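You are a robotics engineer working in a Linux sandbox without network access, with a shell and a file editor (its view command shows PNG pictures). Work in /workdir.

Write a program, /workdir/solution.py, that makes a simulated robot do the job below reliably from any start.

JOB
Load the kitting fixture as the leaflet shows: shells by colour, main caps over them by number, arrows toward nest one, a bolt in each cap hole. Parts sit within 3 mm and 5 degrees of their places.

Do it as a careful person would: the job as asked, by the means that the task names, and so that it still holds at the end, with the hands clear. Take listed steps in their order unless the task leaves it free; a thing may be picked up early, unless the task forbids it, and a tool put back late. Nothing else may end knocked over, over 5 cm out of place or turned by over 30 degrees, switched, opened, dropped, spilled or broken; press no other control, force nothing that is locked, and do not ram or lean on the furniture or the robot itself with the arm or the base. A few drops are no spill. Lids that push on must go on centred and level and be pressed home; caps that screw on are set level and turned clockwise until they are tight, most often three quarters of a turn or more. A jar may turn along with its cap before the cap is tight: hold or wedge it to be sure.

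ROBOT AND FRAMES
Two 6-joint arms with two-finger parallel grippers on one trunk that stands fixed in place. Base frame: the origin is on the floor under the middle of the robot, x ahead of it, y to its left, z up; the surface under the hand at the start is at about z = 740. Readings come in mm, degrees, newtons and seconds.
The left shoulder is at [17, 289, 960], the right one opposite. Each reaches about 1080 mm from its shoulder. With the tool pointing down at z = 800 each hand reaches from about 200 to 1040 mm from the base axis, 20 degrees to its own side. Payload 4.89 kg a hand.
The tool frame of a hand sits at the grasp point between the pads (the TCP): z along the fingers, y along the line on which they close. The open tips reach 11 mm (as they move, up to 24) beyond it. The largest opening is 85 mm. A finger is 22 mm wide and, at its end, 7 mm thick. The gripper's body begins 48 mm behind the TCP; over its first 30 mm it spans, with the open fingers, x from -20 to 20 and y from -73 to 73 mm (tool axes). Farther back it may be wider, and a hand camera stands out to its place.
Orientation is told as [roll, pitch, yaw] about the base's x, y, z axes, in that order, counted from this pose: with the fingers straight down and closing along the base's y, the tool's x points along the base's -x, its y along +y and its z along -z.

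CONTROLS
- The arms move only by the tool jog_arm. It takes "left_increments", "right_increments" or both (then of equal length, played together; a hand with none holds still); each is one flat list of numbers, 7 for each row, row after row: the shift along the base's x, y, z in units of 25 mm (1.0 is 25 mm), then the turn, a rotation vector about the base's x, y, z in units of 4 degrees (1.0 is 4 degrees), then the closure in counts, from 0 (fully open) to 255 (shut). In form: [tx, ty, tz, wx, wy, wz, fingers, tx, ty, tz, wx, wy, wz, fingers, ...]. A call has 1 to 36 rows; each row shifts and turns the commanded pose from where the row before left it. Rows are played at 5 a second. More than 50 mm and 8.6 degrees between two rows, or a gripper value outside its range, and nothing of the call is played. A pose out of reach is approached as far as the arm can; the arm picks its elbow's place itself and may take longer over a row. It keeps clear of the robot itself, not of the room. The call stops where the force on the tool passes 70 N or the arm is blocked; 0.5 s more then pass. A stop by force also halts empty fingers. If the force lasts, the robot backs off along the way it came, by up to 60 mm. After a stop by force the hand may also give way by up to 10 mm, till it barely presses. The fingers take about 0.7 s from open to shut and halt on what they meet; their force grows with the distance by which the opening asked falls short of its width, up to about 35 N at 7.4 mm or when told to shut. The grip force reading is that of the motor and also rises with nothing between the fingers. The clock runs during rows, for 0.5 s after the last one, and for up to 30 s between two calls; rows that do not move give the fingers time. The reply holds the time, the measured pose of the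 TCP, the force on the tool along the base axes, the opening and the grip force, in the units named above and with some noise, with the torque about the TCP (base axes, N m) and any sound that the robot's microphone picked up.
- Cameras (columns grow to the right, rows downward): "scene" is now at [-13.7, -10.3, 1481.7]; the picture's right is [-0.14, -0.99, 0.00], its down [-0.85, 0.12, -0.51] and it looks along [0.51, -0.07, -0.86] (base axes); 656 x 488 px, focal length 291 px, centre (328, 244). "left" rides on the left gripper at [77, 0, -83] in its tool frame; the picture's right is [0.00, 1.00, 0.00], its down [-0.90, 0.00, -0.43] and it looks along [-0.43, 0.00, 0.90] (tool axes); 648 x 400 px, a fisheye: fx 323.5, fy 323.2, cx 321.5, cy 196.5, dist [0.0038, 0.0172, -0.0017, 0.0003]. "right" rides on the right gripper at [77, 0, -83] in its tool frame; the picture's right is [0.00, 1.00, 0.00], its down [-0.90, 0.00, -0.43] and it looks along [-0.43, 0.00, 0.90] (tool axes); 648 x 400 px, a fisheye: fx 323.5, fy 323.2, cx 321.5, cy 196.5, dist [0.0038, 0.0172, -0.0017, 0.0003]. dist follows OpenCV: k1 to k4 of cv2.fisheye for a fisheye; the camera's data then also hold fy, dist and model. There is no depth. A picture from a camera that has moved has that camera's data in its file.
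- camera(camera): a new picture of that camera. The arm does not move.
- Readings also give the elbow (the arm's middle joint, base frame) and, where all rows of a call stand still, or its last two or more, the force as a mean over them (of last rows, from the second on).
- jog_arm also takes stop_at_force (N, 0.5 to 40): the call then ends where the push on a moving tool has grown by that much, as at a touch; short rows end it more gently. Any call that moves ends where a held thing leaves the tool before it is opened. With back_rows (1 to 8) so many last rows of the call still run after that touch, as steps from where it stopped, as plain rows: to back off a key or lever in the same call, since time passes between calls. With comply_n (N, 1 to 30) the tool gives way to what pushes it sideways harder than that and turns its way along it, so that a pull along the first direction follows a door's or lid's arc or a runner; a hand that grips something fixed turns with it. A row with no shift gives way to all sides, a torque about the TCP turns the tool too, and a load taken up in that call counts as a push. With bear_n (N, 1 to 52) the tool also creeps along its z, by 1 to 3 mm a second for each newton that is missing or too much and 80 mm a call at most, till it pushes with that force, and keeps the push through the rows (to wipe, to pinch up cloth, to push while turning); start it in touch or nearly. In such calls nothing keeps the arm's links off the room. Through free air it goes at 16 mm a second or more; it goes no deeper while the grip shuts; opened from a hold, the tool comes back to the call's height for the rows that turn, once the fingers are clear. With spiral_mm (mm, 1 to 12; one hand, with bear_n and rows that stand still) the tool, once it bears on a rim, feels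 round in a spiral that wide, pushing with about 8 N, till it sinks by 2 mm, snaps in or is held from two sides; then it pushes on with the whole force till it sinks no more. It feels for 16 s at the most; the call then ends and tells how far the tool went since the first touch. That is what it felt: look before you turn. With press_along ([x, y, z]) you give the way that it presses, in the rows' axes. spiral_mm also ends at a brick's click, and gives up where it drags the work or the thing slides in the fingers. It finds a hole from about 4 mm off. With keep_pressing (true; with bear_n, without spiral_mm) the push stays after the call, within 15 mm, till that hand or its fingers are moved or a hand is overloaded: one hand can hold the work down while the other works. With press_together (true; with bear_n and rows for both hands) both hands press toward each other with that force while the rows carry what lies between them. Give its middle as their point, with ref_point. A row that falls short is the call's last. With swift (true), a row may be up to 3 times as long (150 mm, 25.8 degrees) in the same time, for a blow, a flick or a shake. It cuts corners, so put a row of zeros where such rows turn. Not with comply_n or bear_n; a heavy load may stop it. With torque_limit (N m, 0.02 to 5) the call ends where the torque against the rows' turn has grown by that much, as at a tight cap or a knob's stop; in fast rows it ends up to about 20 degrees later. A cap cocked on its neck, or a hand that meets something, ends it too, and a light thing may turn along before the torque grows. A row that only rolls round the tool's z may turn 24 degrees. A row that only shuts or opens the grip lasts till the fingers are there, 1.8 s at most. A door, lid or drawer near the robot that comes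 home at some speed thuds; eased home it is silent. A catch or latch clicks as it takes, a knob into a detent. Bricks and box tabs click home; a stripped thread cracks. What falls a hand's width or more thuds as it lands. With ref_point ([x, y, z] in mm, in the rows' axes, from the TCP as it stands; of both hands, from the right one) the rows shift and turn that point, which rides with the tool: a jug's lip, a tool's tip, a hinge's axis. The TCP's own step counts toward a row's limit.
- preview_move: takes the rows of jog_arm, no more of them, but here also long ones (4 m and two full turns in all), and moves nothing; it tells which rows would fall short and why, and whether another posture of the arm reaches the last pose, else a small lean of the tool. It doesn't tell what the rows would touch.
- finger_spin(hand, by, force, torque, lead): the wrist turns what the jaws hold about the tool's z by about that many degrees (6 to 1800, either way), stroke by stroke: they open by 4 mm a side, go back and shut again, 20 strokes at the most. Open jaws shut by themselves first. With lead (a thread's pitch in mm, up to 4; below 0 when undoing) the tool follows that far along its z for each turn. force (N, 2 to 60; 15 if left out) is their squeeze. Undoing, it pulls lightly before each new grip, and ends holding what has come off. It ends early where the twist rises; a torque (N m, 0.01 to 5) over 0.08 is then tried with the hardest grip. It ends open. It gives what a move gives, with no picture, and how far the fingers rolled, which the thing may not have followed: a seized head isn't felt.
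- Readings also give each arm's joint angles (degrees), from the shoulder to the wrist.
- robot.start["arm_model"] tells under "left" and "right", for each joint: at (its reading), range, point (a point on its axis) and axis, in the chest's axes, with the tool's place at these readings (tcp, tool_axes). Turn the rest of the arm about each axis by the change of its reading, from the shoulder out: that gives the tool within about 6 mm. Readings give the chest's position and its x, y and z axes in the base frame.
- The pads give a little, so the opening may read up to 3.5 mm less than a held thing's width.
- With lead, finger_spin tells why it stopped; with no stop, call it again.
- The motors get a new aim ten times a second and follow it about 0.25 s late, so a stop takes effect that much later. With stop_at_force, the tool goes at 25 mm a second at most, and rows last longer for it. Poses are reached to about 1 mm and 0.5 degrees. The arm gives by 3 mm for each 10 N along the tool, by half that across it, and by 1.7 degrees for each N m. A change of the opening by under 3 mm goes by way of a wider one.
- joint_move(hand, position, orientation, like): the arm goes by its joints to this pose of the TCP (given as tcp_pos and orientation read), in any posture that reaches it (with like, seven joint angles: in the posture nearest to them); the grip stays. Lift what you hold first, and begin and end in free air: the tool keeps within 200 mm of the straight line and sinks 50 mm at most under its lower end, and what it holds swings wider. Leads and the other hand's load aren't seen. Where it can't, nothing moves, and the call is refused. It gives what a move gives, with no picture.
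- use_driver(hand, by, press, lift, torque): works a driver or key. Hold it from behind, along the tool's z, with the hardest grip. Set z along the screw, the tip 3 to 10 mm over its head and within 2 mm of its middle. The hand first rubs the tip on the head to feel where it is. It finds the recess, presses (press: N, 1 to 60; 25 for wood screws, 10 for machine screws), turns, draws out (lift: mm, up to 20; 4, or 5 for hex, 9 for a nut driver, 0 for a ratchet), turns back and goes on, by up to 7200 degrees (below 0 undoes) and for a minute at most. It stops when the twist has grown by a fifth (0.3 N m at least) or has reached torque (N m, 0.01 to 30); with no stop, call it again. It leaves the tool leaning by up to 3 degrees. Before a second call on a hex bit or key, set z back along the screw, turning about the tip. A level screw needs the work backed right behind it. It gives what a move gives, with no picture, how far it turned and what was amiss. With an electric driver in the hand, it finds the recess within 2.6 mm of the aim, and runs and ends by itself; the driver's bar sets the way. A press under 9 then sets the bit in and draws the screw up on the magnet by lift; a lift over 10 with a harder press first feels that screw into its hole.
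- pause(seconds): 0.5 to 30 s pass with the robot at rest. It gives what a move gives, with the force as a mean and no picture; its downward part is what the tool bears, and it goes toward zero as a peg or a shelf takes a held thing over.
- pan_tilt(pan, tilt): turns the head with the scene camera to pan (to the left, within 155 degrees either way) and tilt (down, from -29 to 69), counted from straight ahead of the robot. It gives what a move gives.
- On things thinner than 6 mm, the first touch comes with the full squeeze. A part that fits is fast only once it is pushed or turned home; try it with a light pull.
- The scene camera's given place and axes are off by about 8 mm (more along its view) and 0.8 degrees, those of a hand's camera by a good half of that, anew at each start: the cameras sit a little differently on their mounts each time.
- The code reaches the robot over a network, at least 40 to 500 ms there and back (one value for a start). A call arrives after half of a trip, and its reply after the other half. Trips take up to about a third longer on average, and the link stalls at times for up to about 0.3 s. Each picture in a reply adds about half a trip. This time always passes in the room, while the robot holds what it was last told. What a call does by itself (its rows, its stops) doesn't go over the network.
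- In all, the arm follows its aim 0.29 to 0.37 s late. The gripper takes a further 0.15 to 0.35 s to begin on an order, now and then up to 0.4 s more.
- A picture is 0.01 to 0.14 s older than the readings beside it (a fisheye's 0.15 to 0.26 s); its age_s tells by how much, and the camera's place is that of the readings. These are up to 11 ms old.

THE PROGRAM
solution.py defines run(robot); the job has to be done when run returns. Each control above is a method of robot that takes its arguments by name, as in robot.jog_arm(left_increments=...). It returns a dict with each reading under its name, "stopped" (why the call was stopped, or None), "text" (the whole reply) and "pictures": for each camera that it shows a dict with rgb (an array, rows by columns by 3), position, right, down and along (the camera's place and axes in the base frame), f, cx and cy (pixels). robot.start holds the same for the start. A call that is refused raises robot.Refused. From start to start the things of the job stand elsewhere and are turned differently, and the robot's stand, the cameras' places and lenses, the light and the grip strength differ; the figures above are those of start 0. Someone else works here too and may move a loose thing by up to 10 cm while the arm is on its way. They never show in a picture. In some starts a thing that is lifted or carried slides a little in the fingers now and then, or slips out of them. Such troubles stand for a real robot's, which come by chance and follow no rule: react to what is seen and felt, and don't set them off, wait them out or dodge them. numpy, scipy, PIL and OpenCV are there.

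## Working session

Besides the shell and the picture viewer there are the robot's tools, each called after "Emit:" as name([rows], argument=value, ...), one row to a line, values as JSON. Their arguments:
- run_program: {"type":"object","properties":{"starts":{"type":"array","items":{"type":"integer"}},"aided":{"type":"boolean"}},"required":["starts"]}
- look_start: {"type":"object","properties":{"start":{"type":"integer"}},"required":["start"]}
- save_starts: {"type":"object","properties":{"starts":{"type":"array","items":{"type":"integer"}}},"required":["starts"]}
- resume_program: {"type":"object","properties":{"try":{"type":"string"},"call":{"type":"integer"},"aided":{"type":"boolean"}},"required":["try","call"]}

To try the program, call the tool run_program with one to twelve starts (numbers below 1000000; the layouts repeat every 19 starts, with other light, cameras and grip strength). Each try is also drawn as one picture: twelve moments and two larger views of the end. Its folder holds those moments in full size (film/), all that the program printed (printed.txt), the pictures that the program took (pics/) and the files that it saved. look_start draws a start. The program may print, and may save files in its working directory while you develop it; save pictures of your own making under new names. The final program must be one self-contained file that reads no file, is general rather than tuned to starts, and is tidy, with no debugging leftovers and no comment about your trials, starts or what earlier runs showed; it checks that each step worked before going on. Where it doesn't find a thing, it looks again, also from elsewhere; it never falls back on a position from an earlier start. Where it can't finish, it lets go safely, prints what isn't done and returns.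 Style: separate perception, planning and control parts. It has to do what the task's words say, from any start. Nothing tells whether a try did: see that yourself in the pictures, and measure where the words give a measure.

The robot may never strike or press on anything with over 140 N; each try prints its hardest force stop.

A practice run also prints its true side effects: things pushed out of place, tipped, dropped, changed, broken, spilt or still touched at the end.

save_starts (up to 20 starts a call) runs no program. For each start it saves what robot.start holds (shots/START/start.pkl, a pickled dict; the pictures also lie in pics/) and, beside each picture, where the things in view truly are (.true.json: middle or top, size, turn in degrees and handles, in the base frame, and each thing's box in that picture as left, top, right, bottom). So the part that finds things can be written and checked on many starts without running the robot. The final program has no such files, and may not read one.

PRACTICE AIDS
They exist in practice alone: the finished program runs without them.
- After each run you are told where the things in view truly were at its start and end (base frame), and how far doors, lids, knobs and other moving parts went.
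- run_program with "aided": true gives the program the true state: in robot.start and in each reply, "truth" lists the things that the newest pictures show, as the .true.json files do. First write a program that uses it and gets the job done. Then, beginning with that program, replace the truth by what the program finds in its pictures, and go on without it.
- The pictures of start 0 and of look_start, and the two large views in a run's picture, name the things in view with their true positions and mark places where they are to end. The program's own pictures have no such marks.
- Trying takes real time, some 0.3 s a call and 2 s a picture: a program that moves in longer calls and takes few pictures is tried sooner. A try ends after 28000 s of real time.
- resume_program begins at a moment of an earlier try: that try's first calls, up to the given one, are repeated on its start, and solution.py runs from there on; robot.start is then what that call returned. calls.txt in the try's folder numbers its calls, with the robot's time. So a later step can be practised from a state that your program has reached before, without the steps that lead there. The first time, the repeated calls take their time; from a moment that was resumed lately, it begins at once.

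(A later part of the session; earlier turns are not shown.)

```bash
cd /workdir; wc -l src/*.py; cat src/p0_head.py src/p1_models.py
```

```text
   108 src/p0_head.py
   455 src/p1_models.py
   359 src/p2_perception.py
   318 src/p3_recognition.py
   332 src/p4_planning.py
   150 src/p5_control.py
   477 src/p6_job.py
  2199 total
"""Load the main-cap kitting fixture: five shells by colour, five caps by number, ten bolts.

The file has five parts: geometry, models, perception, planning and control; the job at its
end ties them together. Lengths are in mm, angles in degrees, forces in N. A pose is a 4 x 4
matrix, in the base frame unless it is said otherwise.
"""
from contextlib import suppress
from functools import cache, cached_property
from itertools import islice, product

import cv2
import numpy as np
from scipy.ndimage import gaussian_filter1d
from scipy.optimize import linear_sum_assignment
from scipy.sparse.csgraph import dijkstra
from scipy.spatial import cKDTree
from scipy.spatial.transform import Rotation

# ======================================================================================
# Geometry
# ======================================================================================

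X, Y, Z = np.eye(3)
FINGERS_DOWN = np.diag([-1.0, 1.0, -1.0])


def unit(vectors):
    return vectors / (np.linalg.norm(vectors, axis=-1, keepdims=True) + 1e-12)


def turn(rotation_vectors):
    """Rotation matrices from rotation vectors in degrees."""
    vectors = np.asarray(rotation_vectors, float)
    return Rotation.from_rotvec(vectors.reshape(-1, 3), degrees=True).as_matrix().reshape(vectors.shape + (3,))


def turn_of(axes):
    """Rotation vectors in degrees from rotation matrices."""
    return Rotation.from_matrix(axes).as_rotvec(degrees=True)


def swing(start, end):
    """The smallest rotation that takes one direction to another."""
    axis = np.cross(start, end)
    angle = np.degrees(np.arctan2(np.linalg.norm(axis), start @ end))
    if np.linalg.norm(axis) < 1e-6:
        axis = np.cross(start, np.eye(3)[np.argmin(np.abs(start))])
    return turn(unit(axis) * angle)


def frame(place=(0, 0, 0), axes=np.eye(3)):
    """A pose, or a stack of poses, from places and axes."""
    place, axes = np.asarray(place, float), np.asarray(axes, float)
    pose = np.zeros(np.broadcast_shapes(place.shape[:-1], axes.shape[:-2]) + (4, 4))
    pose[..., :3, :3], pose[..., :3, 3], pose[..., 3, 3] = axes, place, 1
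    return pose


def nudge(six):
    """The pose given by a shift and a rotation vector."""
    return frame(six[..., :3], turn(six[..., 3:]))


def shifted(pose, by):
    return frame(pose[..., :3, 3] + by, pose[..., :3, :3])


def inverse(pose):
    return np.linalg.inv(pose)


def apply(pose, points):
    """Points of a frame, told in its parent frame; a stack of poses gives a stack of results."""
    place = pose[:3, 3] if pose.ndim == 2 else pose[..., None, :3, 3]
    return points @ np.swapaxes(pose[..., :3, :3], -1, -2) + place


def apart(first, second):
    """Distance and angle between two poses."""
    step = inverse(first) @ second
    return np.linalg.norm(step[:3, 3]), np.linalg.norm(turn_of(step[:3, :3]))


def angle_to(direction, other):
    return np.degrees(np.arccos(np.clip(direction @ other, -1, 1)))


def heading(direction):
    return np.degrees(np.arctan2(direction[..., 1], direction[..., 0]))


def wrapped(angle):
    return (angle + 180) % 360 - 180


def arc(radius, start, end, corners):
    angles = np.radians(np.linspace(start, end, corners))
    return radius * np.c_[np.cos(angles), np.sin(angles)]


def ring(radius, corners):
    return arc(radius, 0, 360, corners + 1)[:-1]


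def rectangle(left, right, low, high):
    return np.array([(left, low), (right, low), (right, high), (left, high)], float)


# ======================================================================================
# Models: what the things measure and look like
# ======================================================================================

RED, GREEN, BLUE, YELLOW, TINTED, WHITE, BEIGE, BLACK, GREY, METAL, BENCH, DARK, ANY = range(13)
COLOUR_NAMES = {RED: "red", GREEN: "green", BLUE: "blue", YELLOW: "yellow"}

BENCH_Z = 740.0
PLATE_TOP = 14.0
NEST_FLOOR = 34.0
NEST_Y = (186.0, 93.0, 0.0, -93.0, -186.0)
HOLE_X = 43.0
HOLE_TOP = 48.8
CROWN_TOP = 59.2
RACK_FLOOR = 8.0
RACK_TOP = 43.0
RACK_HOLES = [(x, y) for y in (27.5, -27.5) for x in (-110, -55, 0, 55, 110)]
ON_EDGE = frame(axes=np.array([X, Z, -Y]).T)


class Face:
    """A flat polygon, counter-clockwise from outside.

    For each side, `beyond` holds the normal of the next face where that has the same look, so
    that the side shows only in outline; None marks a side that always shows.
    """

    def __init__(self, corners, look, beyond=None):
        self.corners, self.look = corners, look
        self.following = np.roll(corners, -1, axis=0)
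        self.normal = unit(np.cross(corners, self.following).sum(0))
        self.beyond = [-self.normal if n is None else n for n in beyond or [None] * len(corners)]

    def area_samples(self, step):
        along = unit(self.following[0] - self.corners[0])
        basis = np.array([along, np.cross(self.normal, along)])
        flat = (self.corners - self.corners[0]) @ basis.T
        low, size = flat.min(0), np.ptp(flat, axis=0)
        counts = np.ceil(size / step).astype(int)
        grid = low + (np.indices(counts).reshape(2, -1).T + 0.5) * size / counts
        inside = np.zeros(len(grid), bool)
        for (u0, v0), (u1, v1) in zip(flat, np.roll(flat, -1, axis=0)):
            if v0 != v1:
                crossing = u0 + (grid[:, 1] - v0) * (u1 - u0) / (v1 - v0)
                inside ^= ((v0 > grid[:, 1]) != (v1 > grid[:, 1])) & (grid[:, 0] < crossing)
        points = self.corners[0] + grid[inside] @ basis
        return np.c_[points, np.tile([*self.normal, np.prod(size / counts), self.look], (len(points), 1))]

    def outline(self, step):
        """The corners with points between them, for a lens that bends straight lines."""
        counts = np.ceil(np.linalg.norm(self.following - self.corners, axis=1) / step).astype(int)
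        return np.vstack([np.linspace(*side, endpoint=False) for side in zip(self.corners, self.following, counts)])

    def edge_samples(self, step):
        rows = []
        for start, end, beyond in zip(self.corners, self.following, self.beyond):
            length = np.linalg.norm(end - start)
            count = int(np.ceil(length / step))
            points = start + np.outer((np.arange(count) + 0.5) / count, end - start)
            shared = [*unit(end - start), *self.normal, *beyond, length / count, self.look]
            rows.append(np.c_[points, np.tile(shared, (count, 1))])
        return np.vstack(rows)


def sticker(outline, look, pose):
    """One face in the x-y plane of a pose."""
    return [Face(apply(pose, np.c_[outline, np.zeros(len(outline))]), look)]


def prism(outline, low, high, look, pose=frame(), wall_looks=None, ends=(True, True)):
    """The faces of a counter-clockwise outline drawn out along the z of a pose."""
    count = len(outline)
    looks = wall_looks or [look] * count
    bottom, top = (apply(pose, np.c_[outline, np.full(count, z)]) for z in (low, high))
    up = pose[:3, 2]
    sides = np.roll(bottom, -1, axis=0) - bottom
    walls = unit(np.cross(sides, up))
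    faces = []
    for i in range(count):
        before, after = i - 1, (i + 1) % count
        beyond = [-up if looks[i] == look else None, None, up if looks[i] == look else None, None]
        for slot, other, bend in ((1, after, sides[after] @ walls[i]), (3, before, sides[i] @ walls[before])):
            if looks[other] == looks[i]:
                beyond[slot] = walls[other] if bend < 0 else walls[i]
        faces.append(Face(np.array([bottom[i], bottom[after], top[after], top[i]]), looks[i], beyond))
    if ends[0]:
        faces.append(Face(bottom[::-1], look, list(np.roll(walls[::-1], -1, axis=0))))
    if ends[1]:
        faces.append(Face(top, look, list(walls)))
    return faces


def block(left, right, near, far, low, high, look):
    return prism(rectangle(left, right, near, far), low, high, look)


def rounded(left, right, near, far, radius):
    centres = rectangle(left + radius, right - radius, near + radius, far - radius)
    return np.vstack([centre + arc(radius, 180 + 90 * i, 270 + 90 * i, 3) for i, centre in enumerate(centres)])


class Shape:
    """A rigid thing, sampled into points on its faces and points on its edges.

    Its poses leave open by which of the `spins` it is turned about its z.
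    """

    def __init__(self, body, stickers=(), step=2.0, spins=(0,)):
        self.spins = frame(axes=turn(np.outer(spins, Z)))
        area = np.vstack([face.area_samples(step) for face in body])
        marked = np.zeros(len(area), bool)
        if stickers:
            marks = np.vstack([face.area_samples(step) for face in stickers])
            area = area[cKDTree(marks[:, :3]).query(area[:, :3])[0] > 0.9 * step]
            marked = np.r_[np.zeros(len(area), bool), np.ones(len(marks), bool)]
            area = np.vstack([area, marks])
        self.points, self.normals, self.areas = area[:, :3], area[:, 3:6], area[:, 6]
        self.looks = area[:, 7].astype(int)
        self.telling = np.where(marked | (self.looks < TINTED), 3.0, 1.0)
        self.faces = [*body, *stickers]
        outlines = [face.outline(12) for face in self.faces]
        self.outlines, self.starts = np.vstack(outlines), np.cumsum([0, *map(len, outlines)])
        self.planes = np.array([(*face.normal, -face.normal @ face.corners[0]) for face in self.faces])
        edges = np.vstack([face.edge_samples(step) for face in self.faces])
        self.edge_points, self.edge_ways, self.edge_normals, self.edge_beyond = np.split(edges[:, :12], 4, axis=1)
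        self.edge_lengths, self.edge_looks = edges[:, 12], edges[:, 13].astype(int)
        corners = np.vstack([face.corners for face in body])
        self.corners = np.unique(corners.round(2), axis=0)
        self.middle = (corners.min(0) + corners.max(0)) / 2
        self.radius = np.linalg.norm(corners - self.middle, axis=1).max()
        outline = np.unique(self.edge_points.round(1), axis=0)
        self.solid = np.vstack([self.points, outline])

    def probes(self, count):
        """Evenly drawn indices of face points, and the weight that each stands for."""
        total = np.cumsum(self.areas * self.telling)
        jitter = np.random.default_rng(count).random(count)
        return np.searchsorted(total, (np.arange(count) + jitter) / count * total[-1]), total[-1] / count


def shell_shape(colour):
    """Origin on the axis of the arch, x along its chord, z toward its crown."""
    outside = np.vstack([arc(26.5, 0, 33, 4)[:-1], arc(26.5, 33, 147, 13), arc(26.5, 147, 180, 4)[1:]])
    outline = np.vstack([outside, arc(24, 180, 0, 13)])
    looks = [colour if 3 <= i < 15 else METAL for i in range(len(outline))]
    return Shape(prism(outline, -9.5, 9.5, METAL, ON_EDGE, looks), step=1.5)


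def on_crown(angle, radius):
    """A pose on a cap's crown, with z along the outward normal."""
    return frame(axes=turn(angle * Y)) @ frame(radius * Z)


# The numbers on a cap, two on its crown and one on each flank; each reads upward along its x.
CAP_LABELS = [on_crown(side * 13.7, CROWN_TOP + 0.2) for side in (-1, 1)] + [
    frame((0, side * 10.45, 45.7), np.array([Z, side * X, side * Y]).T) for side in (-1, 1)]
CAP_ARROW = np.array([(-2.2, -10), (2.2, -10), (2.2, -1.3), (7, -1.3), (0, 9.7), (-7, -1.3), (-2.2, -1.3)])


def cap_shape():
    """Origin in the middle of the parting face, x through the holes, y along the arrow."""
    outline = np.vstack([arc(58.8, 57.6, 122.4, 9), arc(31.6, 179, 1, 13)])
    bridge = prism(outline, -10.05, 10.05, GREY, ON_EDGE, [METAL] * 8 + [GREY] * 14)
    rim = prism(np.vstack([arc(33.6, 0, 180, 13), arc(27.05, 180, 0, 13)]), -12, 12, METAL, ON_EDGE)
    body = bridge[:8] + bridge[-2:] + rim[2:10] + rim[12:]
    stickers = sticker(CAP_ARROW, YELLOW, frame(CROWN_TOP * Z))
    for side, top, flank in zip((-1, 1), CAP_LABELS[:2], CAP_LABELS[2:]):
        boss = frame(side * HOLE_X * X)
        walls = prism(rounded(-12.9, 12.9, -12, 12, 4.3), 0, 46.7, METAL, boss, [GREY] * 12)
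        body += [face for face in walls if face.normal[0] * side > -0.9]
        body += sticker(ring(11.2, 16), METAL, shifted(boss, HOLE_TOP * Z))
        stickers += sticker(ring(5.6, 12), BLACK, shifted(boss, HOLE_TOP * Z))
        stickers += sticker(rectangle(-5.9, 5.9, -7.35, 7.35), WHITE, top)
        stickers += sticker(rectangle(-7.55, 7.55, -9.15, 9.15), WHITE, flank)
    return Shape(body, stickers)


def bolt_shape():
    """Origin at the tip, z toward the head."""
    thread = prism(ring(4.9, 12), 0.5, 30, DARK)
    shank = prism(ring(4.35, 12), 30, 80.9, BLACK, ends=(False, False))
    flange = prism(ring(10.2, 18), 80.9, 83.2, BLACK)
    head = prism(ring(8.4, 6), 83.2, 92.5, DARK, ends=(False, True))
    return Shape(thread + shank + flange + head, step=1.5, spins=range(0, 60, 10))


PATCH_PLACES = [np.array([-85, y - 15, PLATE_TOP + 1]) for y in NEST_Y]
LABEL_PLACES = [np.array([-85, y + 15, PLATE_TOP + 1]) for y in NEST_Y]
FIELD = rectangle(-11, 11, -13, 13)


def patches_shape(colours):
    return Shape([sticker(FIELD, colour, frame(place))[0] for colour, place in zip(colours, PATCH_PLACES)])


def fixture_shape(colours):
    """Origin on the bench under the middle nest, x along the nests, y toward nest one."""
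    body = prism(rounded(-100, 90, -246, 246, 8), 0, PLATE_TOP, BEIGE, ends=(False, True))
    stickers = []
    for y, colour, patch, label in zip(NEST_Y, colours, PATCH_PLACES, LABEL_PLACES):
        body += block(-68, 68, y - 28, y + 28, PLATE_TOP, NEST_FLOOR, BLACK)
        body += prism(arc(24, 0, 180, 11), -8.3, 8.3, METAL, frame((0, y, NEST_FLOOR)) @ ON_EDGE)
        for way in (-1, 1):
            body += block(*sorted((way * 57, way * 66)), y - 22, y + 22, NEST_FLOOR, NEST_FLOOR + 14, METAL)
            for side in (-1, 1):
                cheek = sorted((y + side * 12.5, y + side * 22))
                body += block(*sorted((way * 38, way * 57)), *cheek, NEST_FLOOR, NEST_FLOOR + 14, METAL)
                lug = sorted((y + side * 12.3, y + side * 15))
                body += block(*sorted((way * 20, way * 26)), *lug, NEST_FLOOR, NEST_FLOOR + 6, METAL)
        stickers += sticker(FIELD, colour, frame(patch)) + sticker(FIELD, WHITE, frame(label))
    shape = Shape(body, stickers)
    beside = np.abs(shape.points[:, 1, None] - np.array(NEST_Y)).min(1) > 28
    covered = ~beside & (np.abs(shape.points[:, 0]) < 68) & (np.abs(shape.points[:, 2] - PLATE_TOP) < 0.1)
    shape.areas[covered] = 0
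    return shape


def rack_shape():
    """Origin on the bench under its middle, x along its rows."""
    foot = prism(rounded(-150, 150, -52, 52, 8), 0, RACK_FLOOR, BEIGE, ends=(False, True))
    holes = [sticker(ring(5.5, 12), BLACK, frame((x, y, RACK_TOP + 0.1)))[0] for x, y in RACK_HOLES]
    shape = Shape(foot + prism(rectangle(-128, 128, -44, 44), RACK_FLOOR, RACK_TOP, BLUE, ends=(False, True)), holes)
    under = (np.abs(shape.points[:, :2]) < (128, 44)).all(1) & (shape.looks == BEIGE)
    shape.areas[under] = 0
    return shape


def leaflet_shape():
    """The leaning board on its stand. Origin in the middle of its foot, x toward its back."""
    outline = np.array([(0, 0), (195, 0), (156, 264), (152, 264)], float)
    return Shape(prism(outline, -212, 212, WHITE, ON_EDGE), step=3.0)


def finger_reach(gap):
    """How far the finger tips stand beyond the TCP at an opening."""
    return np.interp(gap, (20, 35, 52, 85), (24.2, 23.0, 20.6, 11.0))


@cache
def gripper_shape(gap):
    """The fingers and palm at an opening, as the hand's own camera sees them; in the tool frame."""
    tip, inner = finger_reach(gap), gap / 2
    body = block(-20, 20, -36, 36, -80, -50, ANY)
    for way in (90, 270):
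        side = frame(axes=turn(way * Z)) @ ON_EDGE
        backing = [(inner + 7, tip - 44), (inner + 14, tip - 44), (inner + 14, tip - 11), (inner + 7, tip - 4)]
        elbow = min(inner + 50, 75)
        knuckle = [(inner + 2, tip - 46), (14, -50), (14, -72), (elbow, -72), (elbow, -60),
                   (inner + 32, tip - 42), (inner + 14, tip - 35), (inner + 3, tip - 37.5)]
        body += prism(rectangle(inner, inner + 7, tip - 37.5, tip), -11, 11, ANY, side)
        body += prism(np.array(backing), -8, 8, ANY, side) + prism(np.array(knuckle), -11, 11, ANY, side)
        body += prism(np.array([(12, -72), (inner + 16, tip - 52), (inner + 1, tip - 42), (6, -60)]), -19, 19, ANY, side)
    return Shape(body, step=20)


def box_points(left, right, near, far, low, high, step):
    """Points on the surface of a box."""
    sides = [np.linspace(a, b, int(np.ceil((b - a) / step)) + 1) for a, b in ((left, right), (near, far), (low, high))]
    points = np.stack(np.meshgrid(*sides), -1).reshape(-1, 3)
    return points[np.isclose(points, (left, near, low)).any(1) | np.isclose(points, (right, far, high)).any(1)]


HAND_BOXES = [(-42, 42, -42, 42, -190, -70), (42, 94, -28, 28, -130, -72), (-54, -42, -20, 20, -150, -76),
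              (-60, 60, -60, 60, -300, -190)]
HAND_POINTS = np.vstack([box_points(*box, 16) for box in HAND_BOXES])


@cache
def hand_points(*gaps):
    """Points on the whole hand, with its fingers at each of the openings; in the tool frame."""
    points = [HAND_POINTS]
    for gap in gaps:
        tip, inner = finger_reach(gap), gap / 2
        finger = np.vstack([box_points(-11, 11, inner, inner + 7, tip - 36, tip, 6),
                            box_points(-8, 8, inner + 7, inner + 14, tip - 40, tip - 7, 8),
                            box_points(-18, 18, inner + 2, inner + 33, -60, tip - 41, 12),
                            box_points(-20, 20, 0, min(inner + 56, 75), -100, -58, 16)])
        points += [finger, finger * (1, -1, 1)]
    return np.vstack(points)


class Kind:
    """What all parts of one kind share.

    stages: the ways to lie on the bench, each one turn of the hand farther from upright than the
    one before; spins: turns about z that change nothing; entry: how far over its seat it is still
    free; may_fall: how far over its seat, and over the bench, it may be let go; push: the force
    that is enough to bring it home.
    """

    def __init__(self, stages, spins, entry, may_fall, push):
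        self.stages = [turn(np.array(stage)) for stage in stages]
        self.rests, self.spins = np.concatenate(self.stages), frame(axes=turn(np.outer(spins, Z)))
        self.entry, self.may_fall, self.push = entry, may_fall, push


SHELL = Kind([[0 * X], [90 * X, -90 * X], [180 * X]], (0, 180), 14, (0, 14), 6)
CAP = Kind([[0 * X], [90 * Y, -90 * Y], [90 * X, -90 * X, 168 * Y, -168 * Y]], (0,), 19, (0, 3), 12)
BOLT = Kind([[86.3 * Y]], range(0, 360, 30), HOLE_TOP + 5, (22, 4), 6)


class Part:
    """A loose thing. Its label is a shell's colour or a cap's number; its pose is None while it is
    lost or in a hand, and `last_seen` is where it was."""

    def __init__(self, kind, shape, label=None):
        self.kind, self.shape, self.label = kind, shape, label
        self.pose = self.last_seen = None
        self.attempts = 0

    def __str__(self):
        if self.kind is SHELL:
            return f"{COLOUR_NAMES[self.label]} shell"
        return f"cap {self.label}" if self.kind is CAP else "bolt"

    @property
    def lies_flat(self):
        return abs(apply(self.pose, self.shape.corners)[:, 2].min() - BENCH_Z) < 0.001

    def lose(self, near=None):
        self.last_seen, self.pose = apply(self.pose, self.shape.middle) if near is None else near, None


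class Terrain:
    """The height of whatever stands on the bench, on a grid."""

    CELL, CORNER, SIZE = 2.0, np.array([0.0, -960.0]), (600, 960)

    def __init__(self, heights):
        self.heights, self.grown = heights, {0: heights}

    @classmethod
    def cells(cls, points):
        index = np.clip(((points[..., :2] - cls.CORNER) / cls.CELL).astype(int), 0, np.array(cls.SIZE) - 1)
        return index[..., 0], index[..., 1]

    @classmethod
    def places(cls):
        return (np.moveaxis(np.indices(cls.SIZE), 0, -1) + 0.5) * cls.CELL + cls.CORNER

    def with_things(self, things):
        heights = self.heights.copy()
        for shape, pose, _ in things:
            points = apply(pose, shape.solid)
            np.maximum.at(heights, self.cells(points), points[:, 2].astype(np.float32))
        return Terrain(cv2.morphologyEx(heights, cv2.MORPH_CLOSE, np.ones((3, 3), np.uint8)))

    def at(self, points, margin=0):
        """The greatest height within a margin of each point, or the least for a margin below zero."""
        if margin not in self.grown:
            disc = cv2.getStructuringElement(cv2.MORPH_ELLIPSE, (2 * round(abs(margin) / self.CELL) + 1,) * 2)
            self.grown[margin] = (cv2.dilate if margin > 0 else cv2.erode)(self.heights, disc)
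        return self.grown[margin][self.cells(points)]

    def clearance(self, poses, points, margin):
        """How far a body could sink at each pose before it touches."""
        placed = apply(poses.astype(np.float32), points.astype(np.float32))
        return (placed[..., 2] - self.at(placed, margin)).min(-1)


class World:
    """What is known of the bench: the fixed things, the parts, and where the parts belong."""

    WORK_DEPTH = 380

    def __init__(self):
        self.fixed = {}
        self.parts, self.colours, self.digits = [], [], []
        self.inland = np.full(Terrain.SIZE, np.inf, np.float32)
        self.ground = Terrain(np.full(Terrain.SIZE, BENCH_Z, np.float32))

    @property
    def fixture(self):
        return self.fixed["fixture"][1]

    def set_bench(self, corners):
        """Keep the bench's outline; behind the work area stand stock and the back wall."""
        mask = np.zeros(Terrain.SIZE, np.uint8)
        cv2.fillConvexPoly(mask, np.int32(Terrain.cells(corners)).T[:, ::-1].copy(), 1)
        behind = (Terrain.places() - self.fixture[:2, 3]) @ self.fixture[:2, 0] - self.WORK_DEPTH
        mask[behind > 0] = 0
        self.inland = cv2.distanceTransform(mask, cv2.DIST_L2, 3) * Terrain.CELL
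        heights = BENCH_Z + 140 * (behind > 0) + 900 * (behind > 110)
        self.ground = Terrain(heights.astype(np.float32)).with_things(self.fixed.values())

    def from_edge(self, points):
        """How far points lie inside the bench's outline."""
        return self.inland[Terrain.cells(points)]

    def loose(self, without=None):
        return [(p.shape, p.pose, None) for p in self.parts if p is not without and p.pose is not None]

    def things(self, without=None):
        return [*self.fixed.values(), *self.loose(without)]

    def terrain(self, without=None):
        return self.ground.with_things(self.loose(without))

    def of_kind(self, kind):
        return [part for part in self.parts if part.kind is kind]

    def nest(self, index):
        return self.fixture @ frame((0, NEST_Y[index], NEST_FLOOR))

    def holes(self):
        """The seats of the bolts in the caps that are in place, the far row first."""
        caps = sorted((cap for cap in self.of_kind(CAP) if self.is_seated(cap)), key=lambda cap: cap.label)
        mouths = [apply(cap.pose, (x, 0, HOLE_TOP)) for x in (HOLE_X, -HOLE_X) for cap in caps]
        return [frame((x, y, BENCH_Z + NEST_FLOOR), self.fixture[:3, :3]) for x, y, _ in mouths]

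    def in_nest(self, index):
        parts = [part for part in self.parts if part.pose is not None]
        return [part for part in parts if np.all(np.abs((inverse(self.nest(index)) @ part.pose)[:2, 3]) < (60, 30))]

    def is_over_fixture(self, point):
        return np.all(np.abs(apply(inverse(self.fixture), point)[:2]) < (100, 250))

    def rack_holes(self):
        return [self.fixed["rack"][1] @ frame((x, y, RACK_FLOOR)) for x, y in RACK_HOLES]

    def seats(self, part):
        """All places where a part would be right."""
        if part.kind is SHELL:
            return [self.nest(i) for i, colour in enumerate(self.colours) if colour == part.label]
        if part.kind is CAP:
            return [self.nest(part.label - 1)] if part.label else []
        return self.holes()

    def ready_seats(self, part):
        """The seats that a part may go to now; a cap has to wait for the shell under it."""
        if part.kind is CAP and not any(p.kind is SHELL and self.is_seated(p) for p in self.in_nest(part.label - 1)):
            return []
        return self.seats(part)

    def vacant(self, seats, part):
        others = [p.pose[:3, 3] for p in self.of_kind(part.kind) if p is not part and p.pose is not None]
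        return [seat for seat in seats if all(np.linalg.norm(seat[:3, 3] - other) > 12 for other in others)]

    def seat_taken_by(self, part):
        return None if part.pose is None else next((seat for seat in self.seats(part) if sits_at(part, seat)), None)

    def is_seated(self, part):
        return self.seat_taken_by(part) is not None


def sits_at(part, seat):
    """Whether a part is in a seat, with room to spare on the 3 mm and 5 degrees that are allowed."""
    offset = inverse(seat) @ part.pose
    if part.kind is BOLT:
        entry = apply(offset, HOLE_TOP * Z) - HOLE_TOP * Z
        return np.linalg.norm(entry) < 3.5 and angle_to(offset[:3, 2], Z) < 6
    turned = min(apart(spin, offset)[1] for spin in part.kind.spins)
    return np.linalg.norm(apply(offset, part.shape.middle) - part.shape.middle) < 2.4 and turned < 4
```

```bash
cd /workdir; cat src/p2_perception.py
```

```text
# ======================================================================================
# Perception: pictures, and fitting models to them
# ======================================================================================

# Seen from inside a face of each look, the change of (r, g, b) across its edge.
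EDGE_STEP = {
    RED: (-1, 0.5, 0.5), GREEN: (1, -1, 0), BLUE: (0.7, 0.3, -1), YELLOW: (-0.5, -0.5, 0.6),
    WHITE: (-0.4, -0.4, -0.4), BEIGE: (-0.7, -0.2, -0.2), BLACK: (0.6, 0.6, 0.6),
}


def ramp(values, zero, one):
    return np.clip((values - zero) / (one - zero), 0, 1)


def colour_measures(tone):
    r, g, b = np.moveaxis(tone, -1, 0)
    return (r + g + b) / 3, (r - g) / (r + g + 0.1), ((r + g) / 2 - b) / ((r + g) / 2 + b + 0.1)


def likeness(tone, bench_redness):
    """For each look, how well each pixel of a balanced picture suits it (0 to 1)."""
    light, redness, yellowness = colour_measures(tone)
    suits = np.ones((ANY + 1,) + light.shape, np.float32)
    suits[RED] = ramp(redness, 0.12, 0.25) * ramp(yellowness, 0.45, 0.35)
    suits[GREEN] = ramp(redness / bench_redness, 1.6, 2.3) * ramp(yellowness, -0.05, 0.03) * ramp(light, 0.12, 0.2)
    suits[BLUE] = ramp(yellowness, -0.1, -0.2) * ramp(light, 0.16, 0.24)
    suits[YELLOW] = ramp(yellowness, 0.18, 0.3) * ramp(redness, 0.22, 0.14) * ramp(redness, -0.12, -0.06)
    suits[TINTED] = suits[:TINTED].max(0)
    plain = 1 - suits[TINTED]
    greenish = ramp(redness / bench_redness, 0.3, 0.6)
    suits[BENCH] = plain * greenish * ramp(light, 0.26, 0.38)
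    neutral = plain - suits[BENCH]
    suits[WHITE] = neutral * ramp(light, 0.45, 0.65)
    suits[BEIGE] = neutral * ramp(light + 2 * np.clip(yellowness, -0.05, 0.1), 0.38, 0.56)
    suits[BLACK] = plain * ramp(light, 0.34, 0.22)
    suits[DARK] = np.maximum(neutral * ramp(light, 0.66, 0.46), plain * ramp(light, 0.46, 0.36))
    lit_iron = neutral * ramp(yellowness, 0.035, 0.02) * ramp(light, 1.0, 0.75)
    suits[GREY] = np.maximum(suits[DARK], lit_iron) * ramp(light, 0.12, 0.22)
    suits[METAL] = np.maximum(neutral, 0.8 * plain * ramp(light, 0.65, 0.45)) * ramp(light, 0.1, 0.22)
    return suits.astype(np.float16)


class Camera:
    """What is learnt about a camera: how it sits on its mount, what has to be added to the places
    that its arm tells, and the colour that it gives white."""

    def __init__(self):
        self.mount, self.shift = np.zeros(6), np.zeros(3)
        self.white = self.rays = None


class View:
    """One picture with its camera, and what the known things should look like in it."""

    def __init__(self, picture, camera, grippers):
        self.camera, self.grippers = camera, grippers
        self.rgb = np.asarray(picture["rgb"], np.uint8)
        self.height, self.width = self.rgb.shape[:2]
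        left, _, right = np.linalg.svd(np.array([picture[k] for k in ("right", "down", "along")], float).T)
        self.stated = frame(picture["position"], left @ right)
        self.focal = np.float32([picture["f"], picture.get("fy", picture["f"])])
        self.centre = np.float32([picture["cx"], picture["cy"]])
        self.bend = [float(k) for k in picture["dist"]] if picture.get("model") == "fisheye" else None
        if camera.white is None:
            paleness = self.rgb.min(2)
            low, high = np.percentile(paleness, (96, 99))
            camera.white = self.rgb[(paleness >= low) & (paleness <= high)].mean(0)
        if camera.rays is None:
            camera.rays = self.rays(np.dstack(np.indices(self.rgb.shape[:2])[::-1])).astype(np.float32)
        self.balance()

    def balance(self):
        """Take out the camera's colour cast, and set the exposure by the bench."""
        smooth = cv2.GaussianBlur(self.rgb / self.camera.white.astype(np.float32), (0, 0), 0.7)
        light, redness, yellowness = colour_measures(smooth[::3, ::3])
        bench = (redness < -0.035) & (redness > -0.2) & (np.abs(yellowness) < 0.08) & (light > 0.3)
        gain, bench_redness = 1.0, -0.08
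        if bench.mean() > 0.04:
            gain, bench_redness = 0.68 / float(np.median(light[bench])), float(np.median(redness[bench]))
        self.gains = np.float32(gain / self.camera.white)
        self.suits = likeness(smooth * gain, bench_redness)
        self.depth = np.full((self.height, self.width), 1e4, np.float32)
        self.explained = np.full(self.depth.shape, 0.5, np.float16)

    @cached_property
    def creases(self):
        """For each of eight directions, how clearly an edge that runs that way passes near each pixel (0 to 255)."""
        smooth = cv2.GaussianBlur(self.rgb * self.gains, (0, 0), 0.7)
        slopes = np.array([cv2.Sobel(smooth, -1, *order, scale=3 / 8) for order in ((1, 0), (0, 1))])
        strongest = np.linalg.norm(slopes, axis=0).argmax(2)
        slopes = np.take_along_axis(slopes, strongest[None, ..., None], 3)[..., 0]
        strength, way = ramp(np.linalg.norm(slopes, axis=0), 0.03, 0.15), np.arctan2(slopes[0], -slopes[1])
        layers = (strength * ramp(np.abs(np.cos(way - k * np.pi / 8)), 0.82, 0.96) for k in range(8))
        return np.array([cv2.GaussianBlur(np.uint8(255 * layer), (0, 0), 1) for layer in layers])

    @property
    def pose(self):
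        return shifted(self.stated @ nudge(self.camera.mount), self.camera.shift)

    def bent(self, angle):
        square = angle * angle
        k1, k2, k3, k4 = self.bend
        return 1 + square * (k1 + square * (k2 + square * (k3 + square * k4)))

    def pixels(self, local):
        """Where points of the camera's frame lie in the picture."""
        x, y, z = np.moveaxis(local, -1, 0)
        if self.bend is None:
            scale = 1 / np.maximum(z, 1e-3)
        else:
            radius = np.sqrt(x * x + y * y) + 1e-6
            angle = np.minimum(np.arctan2(radius, z), 1.6)
            scale = angle * self.bent(angle) / radius
        return np.stack([x * scale, y * scale], -1) * self.focal + self.centre

    def project(self, points):
        return self.pixels(apply(inverse(self.pose), points))

    def rays(self, pixels):
        """The directions of pixels in the camera's frame."""
        flat = (pixels - self.centre) / self.focal
        if self.bend is None:
            return unit(np.concatenate([flat, np.ones_like(flat[..., :1])], -1))
        angle = seen = np.linalg.norm(flat, axis=-1, keepdims=True)
        for _ in range(5):
            angle = seen / self.bent(angle)
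        return np.concatenate([unit(flat) * np.sin(angle), np.cos(angle)], -1)

    def at_height(self, rays, z):
        """Where rays come down to a height; very far off if they do not."""
        pose = self.pose
        rays = rays @ pose[:3, :3].T
        return pose[:3, 3] + rays * ((z - pose[2, 3]) / np.minimum(rays[..., 2], -1e-3))[..., None]

    def cells(self, pixels):
        """Flat pixel indices, and which of them lie inside the picture."""
        u, v = pixels[..., 0] + 0.5, pixels[..., 1] + 0.5
        inside = (u > 2) & (u < self.width - 2) & (v > 2) & (v < self.height - 2)
        return np.where(inside, v.astype(np.int32) * self.width + u.astype(np.int32), 0), inside

    def sample(self, pixels):
        pixels = pixels.astype(np.float32)
        return self.gains * cv2.remap(self.rgb, pixels, None, cv2.INTER_LINEAR, None, cv2.BORDER_REPLICATE)

    def shows(self, points):
        """Which points lie in the picture and behind nothing that is known."""
        local = apply(inverse(self.pose), points)
        cells, inside = self.cells(self.pixels(local))
        return inside & (np.linalg.norm(local, axis=-1) < self.depth.take(cells) + 8)

    def hides(self, shape, pose, points):
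        """Which of its own points a shape hides."""
        depth = np.full_like(self.depth, 1e4)
        self.draw(shape, pose, ANY, depth, np.zeros(depth.shape, np.uint8))
        local = apply(inverse(self.pose) @ pose, points)
        farthest = cv2.dilate(depth, np.ones((3, 3), np.uint8)).take(self.cells(self.pixels(local))[0])
        return np.linalg.norm(local, axis=-1) > farthest + 3

    def patch(self, pose, xs, ys):
        """The picture as it lies on the x-y plane of a pose."""
        x, y = np.meshgrid(xs, ys, indexing="ij")
        return self.sample(self.project(apply(pose, np.stack([x, y, 0 * x], -1))))

    def draw(self, shape, pose, look, depths, looks):
        """Draw a shape's faces into pictures of depths and looks, where they are in front."""
        to_shape = inverse(pose) @ self.pose
        pixels, planes = self.project(apply(pose, shape.outlines)), shape.planes @ to_shape
        size = (self.width, self.height)
        lows = np.clip(np.minimum.reduceat(pixels, shape.starts[:-1]), 0, size).astype(int)
        highs = np.clip(np.maximum.reduceat(pixels, shape.starts[:-1]) + 2, 0, size).astype(int)
        for i in np.flatnonzero((planes[:, 3] > 0) & (highs > lows).all(1)):
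            box = np.s_[lows[i, 1]:highs[i, 1], lows[i, 0]:highs[i, 0]]
            outline = np.clip(pixels[shape.starts[i]:shape.starts[i + 1]] - lows[i], -2000, 2000)
            covered = cv2.fillPoly(np.zeros(looks[box].shape, np.uint8), [np.int32(outline * 8)], 1, shift=3)
            depth = planes[i, 3] / np.maximum(self.camera.rays[box] @ -planes[i, :3].astype(np.float32), 1e-6)
            nearer = (covered > 0) & (depth < depths[box])
            depths[box][nearer] = depth[nearer]
            looks[box][nearer] = shape.faces[i].look if look is None else look

    def expect(self, things, world):
        """Draw the known things, to tell which pixels they explain and what they hide."""
        self.depth[:] = 1e4
        on_bench = world.from_edge(self.at_height(self.camera.rays[::4, ::4], BENCH_Z)) > 6
        looks = cv2.resize(np.uint8(np.where(on_bench, BENCH, ANY)), (self.width, self.height), interpolation=0)
        for thing in [*things, *self.grippers]:
            self.draw(*thing, self.depth, looks)
        self.explained[:] = 0.3
        for look in np.flatnonzero(np.bincount(looks.ravel())):
            near = cv2.dilate(np.uint8(looks == look), np.ones((7, 7), np.uint8)) > 0
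            self.explained[near] = np.maximum(self.explained[near], self.suits[look][near])


def evidence(views, shape, poses, count=400):
    """For each pose: how many more pixels the shape explains than the known things do alone,
    how many suit it, how many it covers, and how many it would if nothing hid it."""
    chosen, weight = shape.probes(count)
    points, normals = shape.points[chosen].astype(np.float32), shape.normals[chosen].astype(np.float32)
    sums = np.zeros((4, len(poses)))
    for view in views:
        relative = (inverse(view.pose) @ poses).astype(np.float32)
        first = shape.looks[chosen] * view.depth.size
        for at in range(0, len(poses), 200):
            batch = relative[at:at + 200]
            local = apply(batch, points)
            eyes = -np.einsum("nji,nj->ni", batch[:, :3, :3], batch[:, :3, 3])
            facing = np.maximum(eyes @ normals.T - np.einsum("ij,ij->i", points, normals), 0)
            distance = np.sqrt(np.einsum("nij,nij->ni", local, local))
            cells, inside = view.cells(view.pixels(local))
            whole = facing / (distance * distance * distance)
            area = whole * (inside & (distance < view.depth.take(cells) + 8))
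            suited = (area * view.suits.take(first + cells)).sum(1)
            found = [suited - (area * view.explained.take(cells)).sum(1), suited, area.sum(1), whole.sum(1)]
            sums[:, at:at + 200] += np.array(found) * weight * view.focal.prod()
    return sums


def outline_share(views, shape, poses):
    """For each pose, roughly which share of the shape's edges the pictures show."""
    points, ways, normals, beyond, lengths = (np.float32(values[::3]) for values in (
        shape.edge_points, shape.edge_ways, shape.edge_normals, shape.edge_beyond, shape.edge_lengths))
    met, seen = np.zeros((2, len(poses)))
    for view in views:
        relative = (inverse(view.pose) @ poses).astype(np.float32)
        eyes = inverse(relative)[:, :3, 3]
        facing, behind = (eyes @ sides.T > (points * sides).sum(1) for sides in (normals, beyond))
        rows, columns = np.nonzero(facing & ~behind)
        axes = relative[rows, :3, :3]
        local = np.einsum("nij,nj->ni", axes, points[columns]) + relative[rows, :3, 3]
        pixels = view.pixels(local)
        runs = view.pixels(local + np.einsum("nij,nj->ni", axes, ways[columns])) - pixels
        cells, inside = view.cells(pixels)
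        inside &= np.linalg.norm(local, axis=1) < view.depth.take(cells) + 8
        weights = inside * np.linalg.norm(runs, axis=1) * lengths[columns]
        layers = np.rint(heading(runs) / 22.5).astype(np.int32) % 8
        met += np.bincount(rows, weights * view.creases.take(layers * view.depth.size + cells), len(poses))
        seen += np.bincount(rows, weights, len(poses))
    return met / (seen + 1) / 255


def varied(shape, poses, changes, axes):
    """Poses shifted along, and turned about, axes through the shape's middle."""
    pivots = frame(apply(poses, shape.middle[None])[..., 0, :], axes)
    return pivots @ nudge(changes) @ inverse(pivots) @ poses


def climb(views, shape, poses, spread, axes=np.eye(3), keep=12, rounds=10, by_edges=0, plausibility=None):
    """From many guesses, the few distinct poses that explain most, best first.

    `by_edges` is the weight of their edges beside their areas; `plausibility` rates poses from 0 to 1.
    """
    rng = np.random.default_rng(0)

    def merit(candidates, count, edge_weight=0):
        gain, _, area, _ = evidence(views, shape, candidates, count)
        if edge_weight:
            gain += edge_weight * area * (outline_share(views, shape, candidates) - 0.35)
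        return gain if plausibility is None else np.minimum(gain, gain * plausibility(candidates))

    def best_of(candidates, merits, most):
        marks = apply(candidates, shape.middle + shape.radius * np.eye(3)[[0, 2]]).reshape(-1, 6)
        chosen, merits = [], merits.copy()
        while len(chosen) < most and np.isfinite(merits.max()):
            chosen.append(merits.argmax())
            merits[np.abs(marks - marks[chosen[-1]]).max(1) < 0.25 * shape.radius] = -np.inf
        return candidates[chosen]

    poses = best_of(poses, merit(poses, 160), keep)
    for scale in np.geomspace(1, 0.1, rounds):
        changes = rng.normal(size=(len(poses), 40, 6)) * spread * scale * rng.uniform(0.3, 1, (1, 40, 1))
        changes[:, 0] = 0
        brood = varied(shape, poses[:, None], changes, axes)
        merits = merit(brood.reshape(-1, 4, 4), 300 if scale > 0.3 else 700, by_edges).reshape(len(poses), -1)
        parents = brood[np.arange(len(poses)), merits.argmax(1)]
        poses = best_of(parents, merits.max(1), max(3, int(0.75 * len(poses))))
    return poses


class Edges:
    """A shape's edges as one picture shows them, sought within `reach` pixels of a pose."""

    def __init__(self, view, shape, pose, reach, spin):
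        pose = pose @ spin
        relative = inverse(view.pose) @ pose
        sight = inverse(relative)[:3, 3] - shape.edge_points
        facing, beyond = (np.einsum("ij,ij->i", sight, n) for n in (shape.edge_normals, shape.edge_beyond))
        chosen = np.flatnonzero((facing > 0) & (beyond < 0))
        chosen = chosen[view.shows(apply(pose, shape.edge_points[chosen]))]
        if len(chosen):
            chosen = chosen[~view.hides(shape, pose, shape.edge_points[chosen])]
        self.view, self.points = view, shape.edge_points[chosen]
        self.pixels, self.outward = np.zeros((2, 0, 2))
        self.lengths, self.weights = np.zeros((2, 0))
        self.support = 0
        if len(chosen):
            pixels = view.pixels(apply(relative, self.points))
            ways = view.pixels(apply(relative, self.points + shape.edge_ways[chosen])) - pixels
            self.outward = unit(ways[:, ::-1] * (-1, 1))
            offsets, strength = self.steps(pixels, shape.edge_looks[chosen], reach)
            self.pixels = pixels + offsets[:, None] * self.outward
            self.lengths = np.minimum(np.linalg.norm(ways, axis=1) * shape.edge_lengths[chosen], 4) / 4
            self.weights = strength * self.lengths
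            self.support = self.weights @ ramp(np.abs(offsets), reach, 0) / self.lengths.sum()
        self.points = apply(spin, self.points)

    def steps(self, pixels, looks, reach):
        """How far outward of each pixel the fitting change of colour lies, and how clear it is."""
        offsets = np.arange(-reach - 3, reach + 3.01, 0.5)
        profiles = self.view.sample(pixels[:, None] + offsets[:, None] * self.outward[:, None])
        slopes = gaussian_filter1d(profiles, 1.6, axis=1, order=1) * 6
        response = np.linalg.norm(slopes, axis=2) / 2
        for look in set(looks) & set(EDGE_STEP):
            response[looks == look] = slopes[looks == look] @ np.float32(EDGE_STEP[look])
        before, here, after = response[:, 5:-7], response[:, 6:-6], response[:, 7:-5]
        peaks = np.sqrt(np.maximum(here, 0)) * (here >= before) * (here > after)
        best = np.arange(len(pixels)), (peaks / (1 + (offsets[6:-6] / reach) ** 2)).argmax(1)
        curve = np.minimum(before[best] - 2 * here[best] + after[best], -1e-6)
        between = np.clip(0.25 * (before[best] - after[best]) / curve, -0.25, 0.25)
        return offsets[6:-6][best[1]] + between, ramp(peaks[best] ** 2, 0.03, 0.15)

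    def errors(self, pose):
        return np.einsum("ij,ij->i", self.view.project(apply(pose, self.points)) - self.pixels, self.outward)


def edges_of(view, shape, pose, reach):
    return max((Edges(view, shape, pose, reach, spin) for spin in shape.spins), key=lambda edges: edges.support)


def fit_edges(errors_of, values, spread, weights, tolerance):
    """Gauss-Newton steps toward the values that make edge errors small and stray little from zero
    for their `spread`. Edges that stay much farther off than `tolerance` count little."""
    for _ in range(4):
        errors = errors_of(values)
        slopes = np.array([errors_of(values + 0.01 * step) - errors for step in np.eye(len(values))]) / 0.01
        trust = weights / (1 + (errors / tolerance) ** 2) ** 2
        stiffness = np.diag(np.maximum(spread, 0.01) ** -2.0)
        values = values - np.linalg.solve((slopes * trust) @ slopes.T + stiffness,
                                          (slopes * trust) @ errors + stiffness @ values)
    return values


def refine(views, shape, pose, spread, axes=np.eye(3), expected=None):
    """Fit a pose to the edges in the pictures; `spread` tells how far it may stray from the expected one."""
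    expected = pose if expected is None else expected
    pivot = frame(apply(expected, shape.middle), axes)
    step = inverse(pivot) @ pose @ inverse(expected) @ pivot
    change = np.r_[step[:3, 3], turn_of(step[:3, :3]), 0]
    for reach in (4, 3, 2):
        edges = [edges_of(view, shape, varied(shape, expected, change[:6], axes), reach) for view in views]

        def errors_of(values):
            guess, blur_growth = varied(shape, expected, values[:6], axes), values[6]
            return np.concatenate([e.errors(guess) for e in edges]) + blur_growth

        weights = np.concatenate([e.weights for e in edges])
        change = fit_edges(errors_of, change, np.r_[spread, 0.3], weights, 0.7 * reach)
    return varied(shape, expected, change[:6], axes)
```

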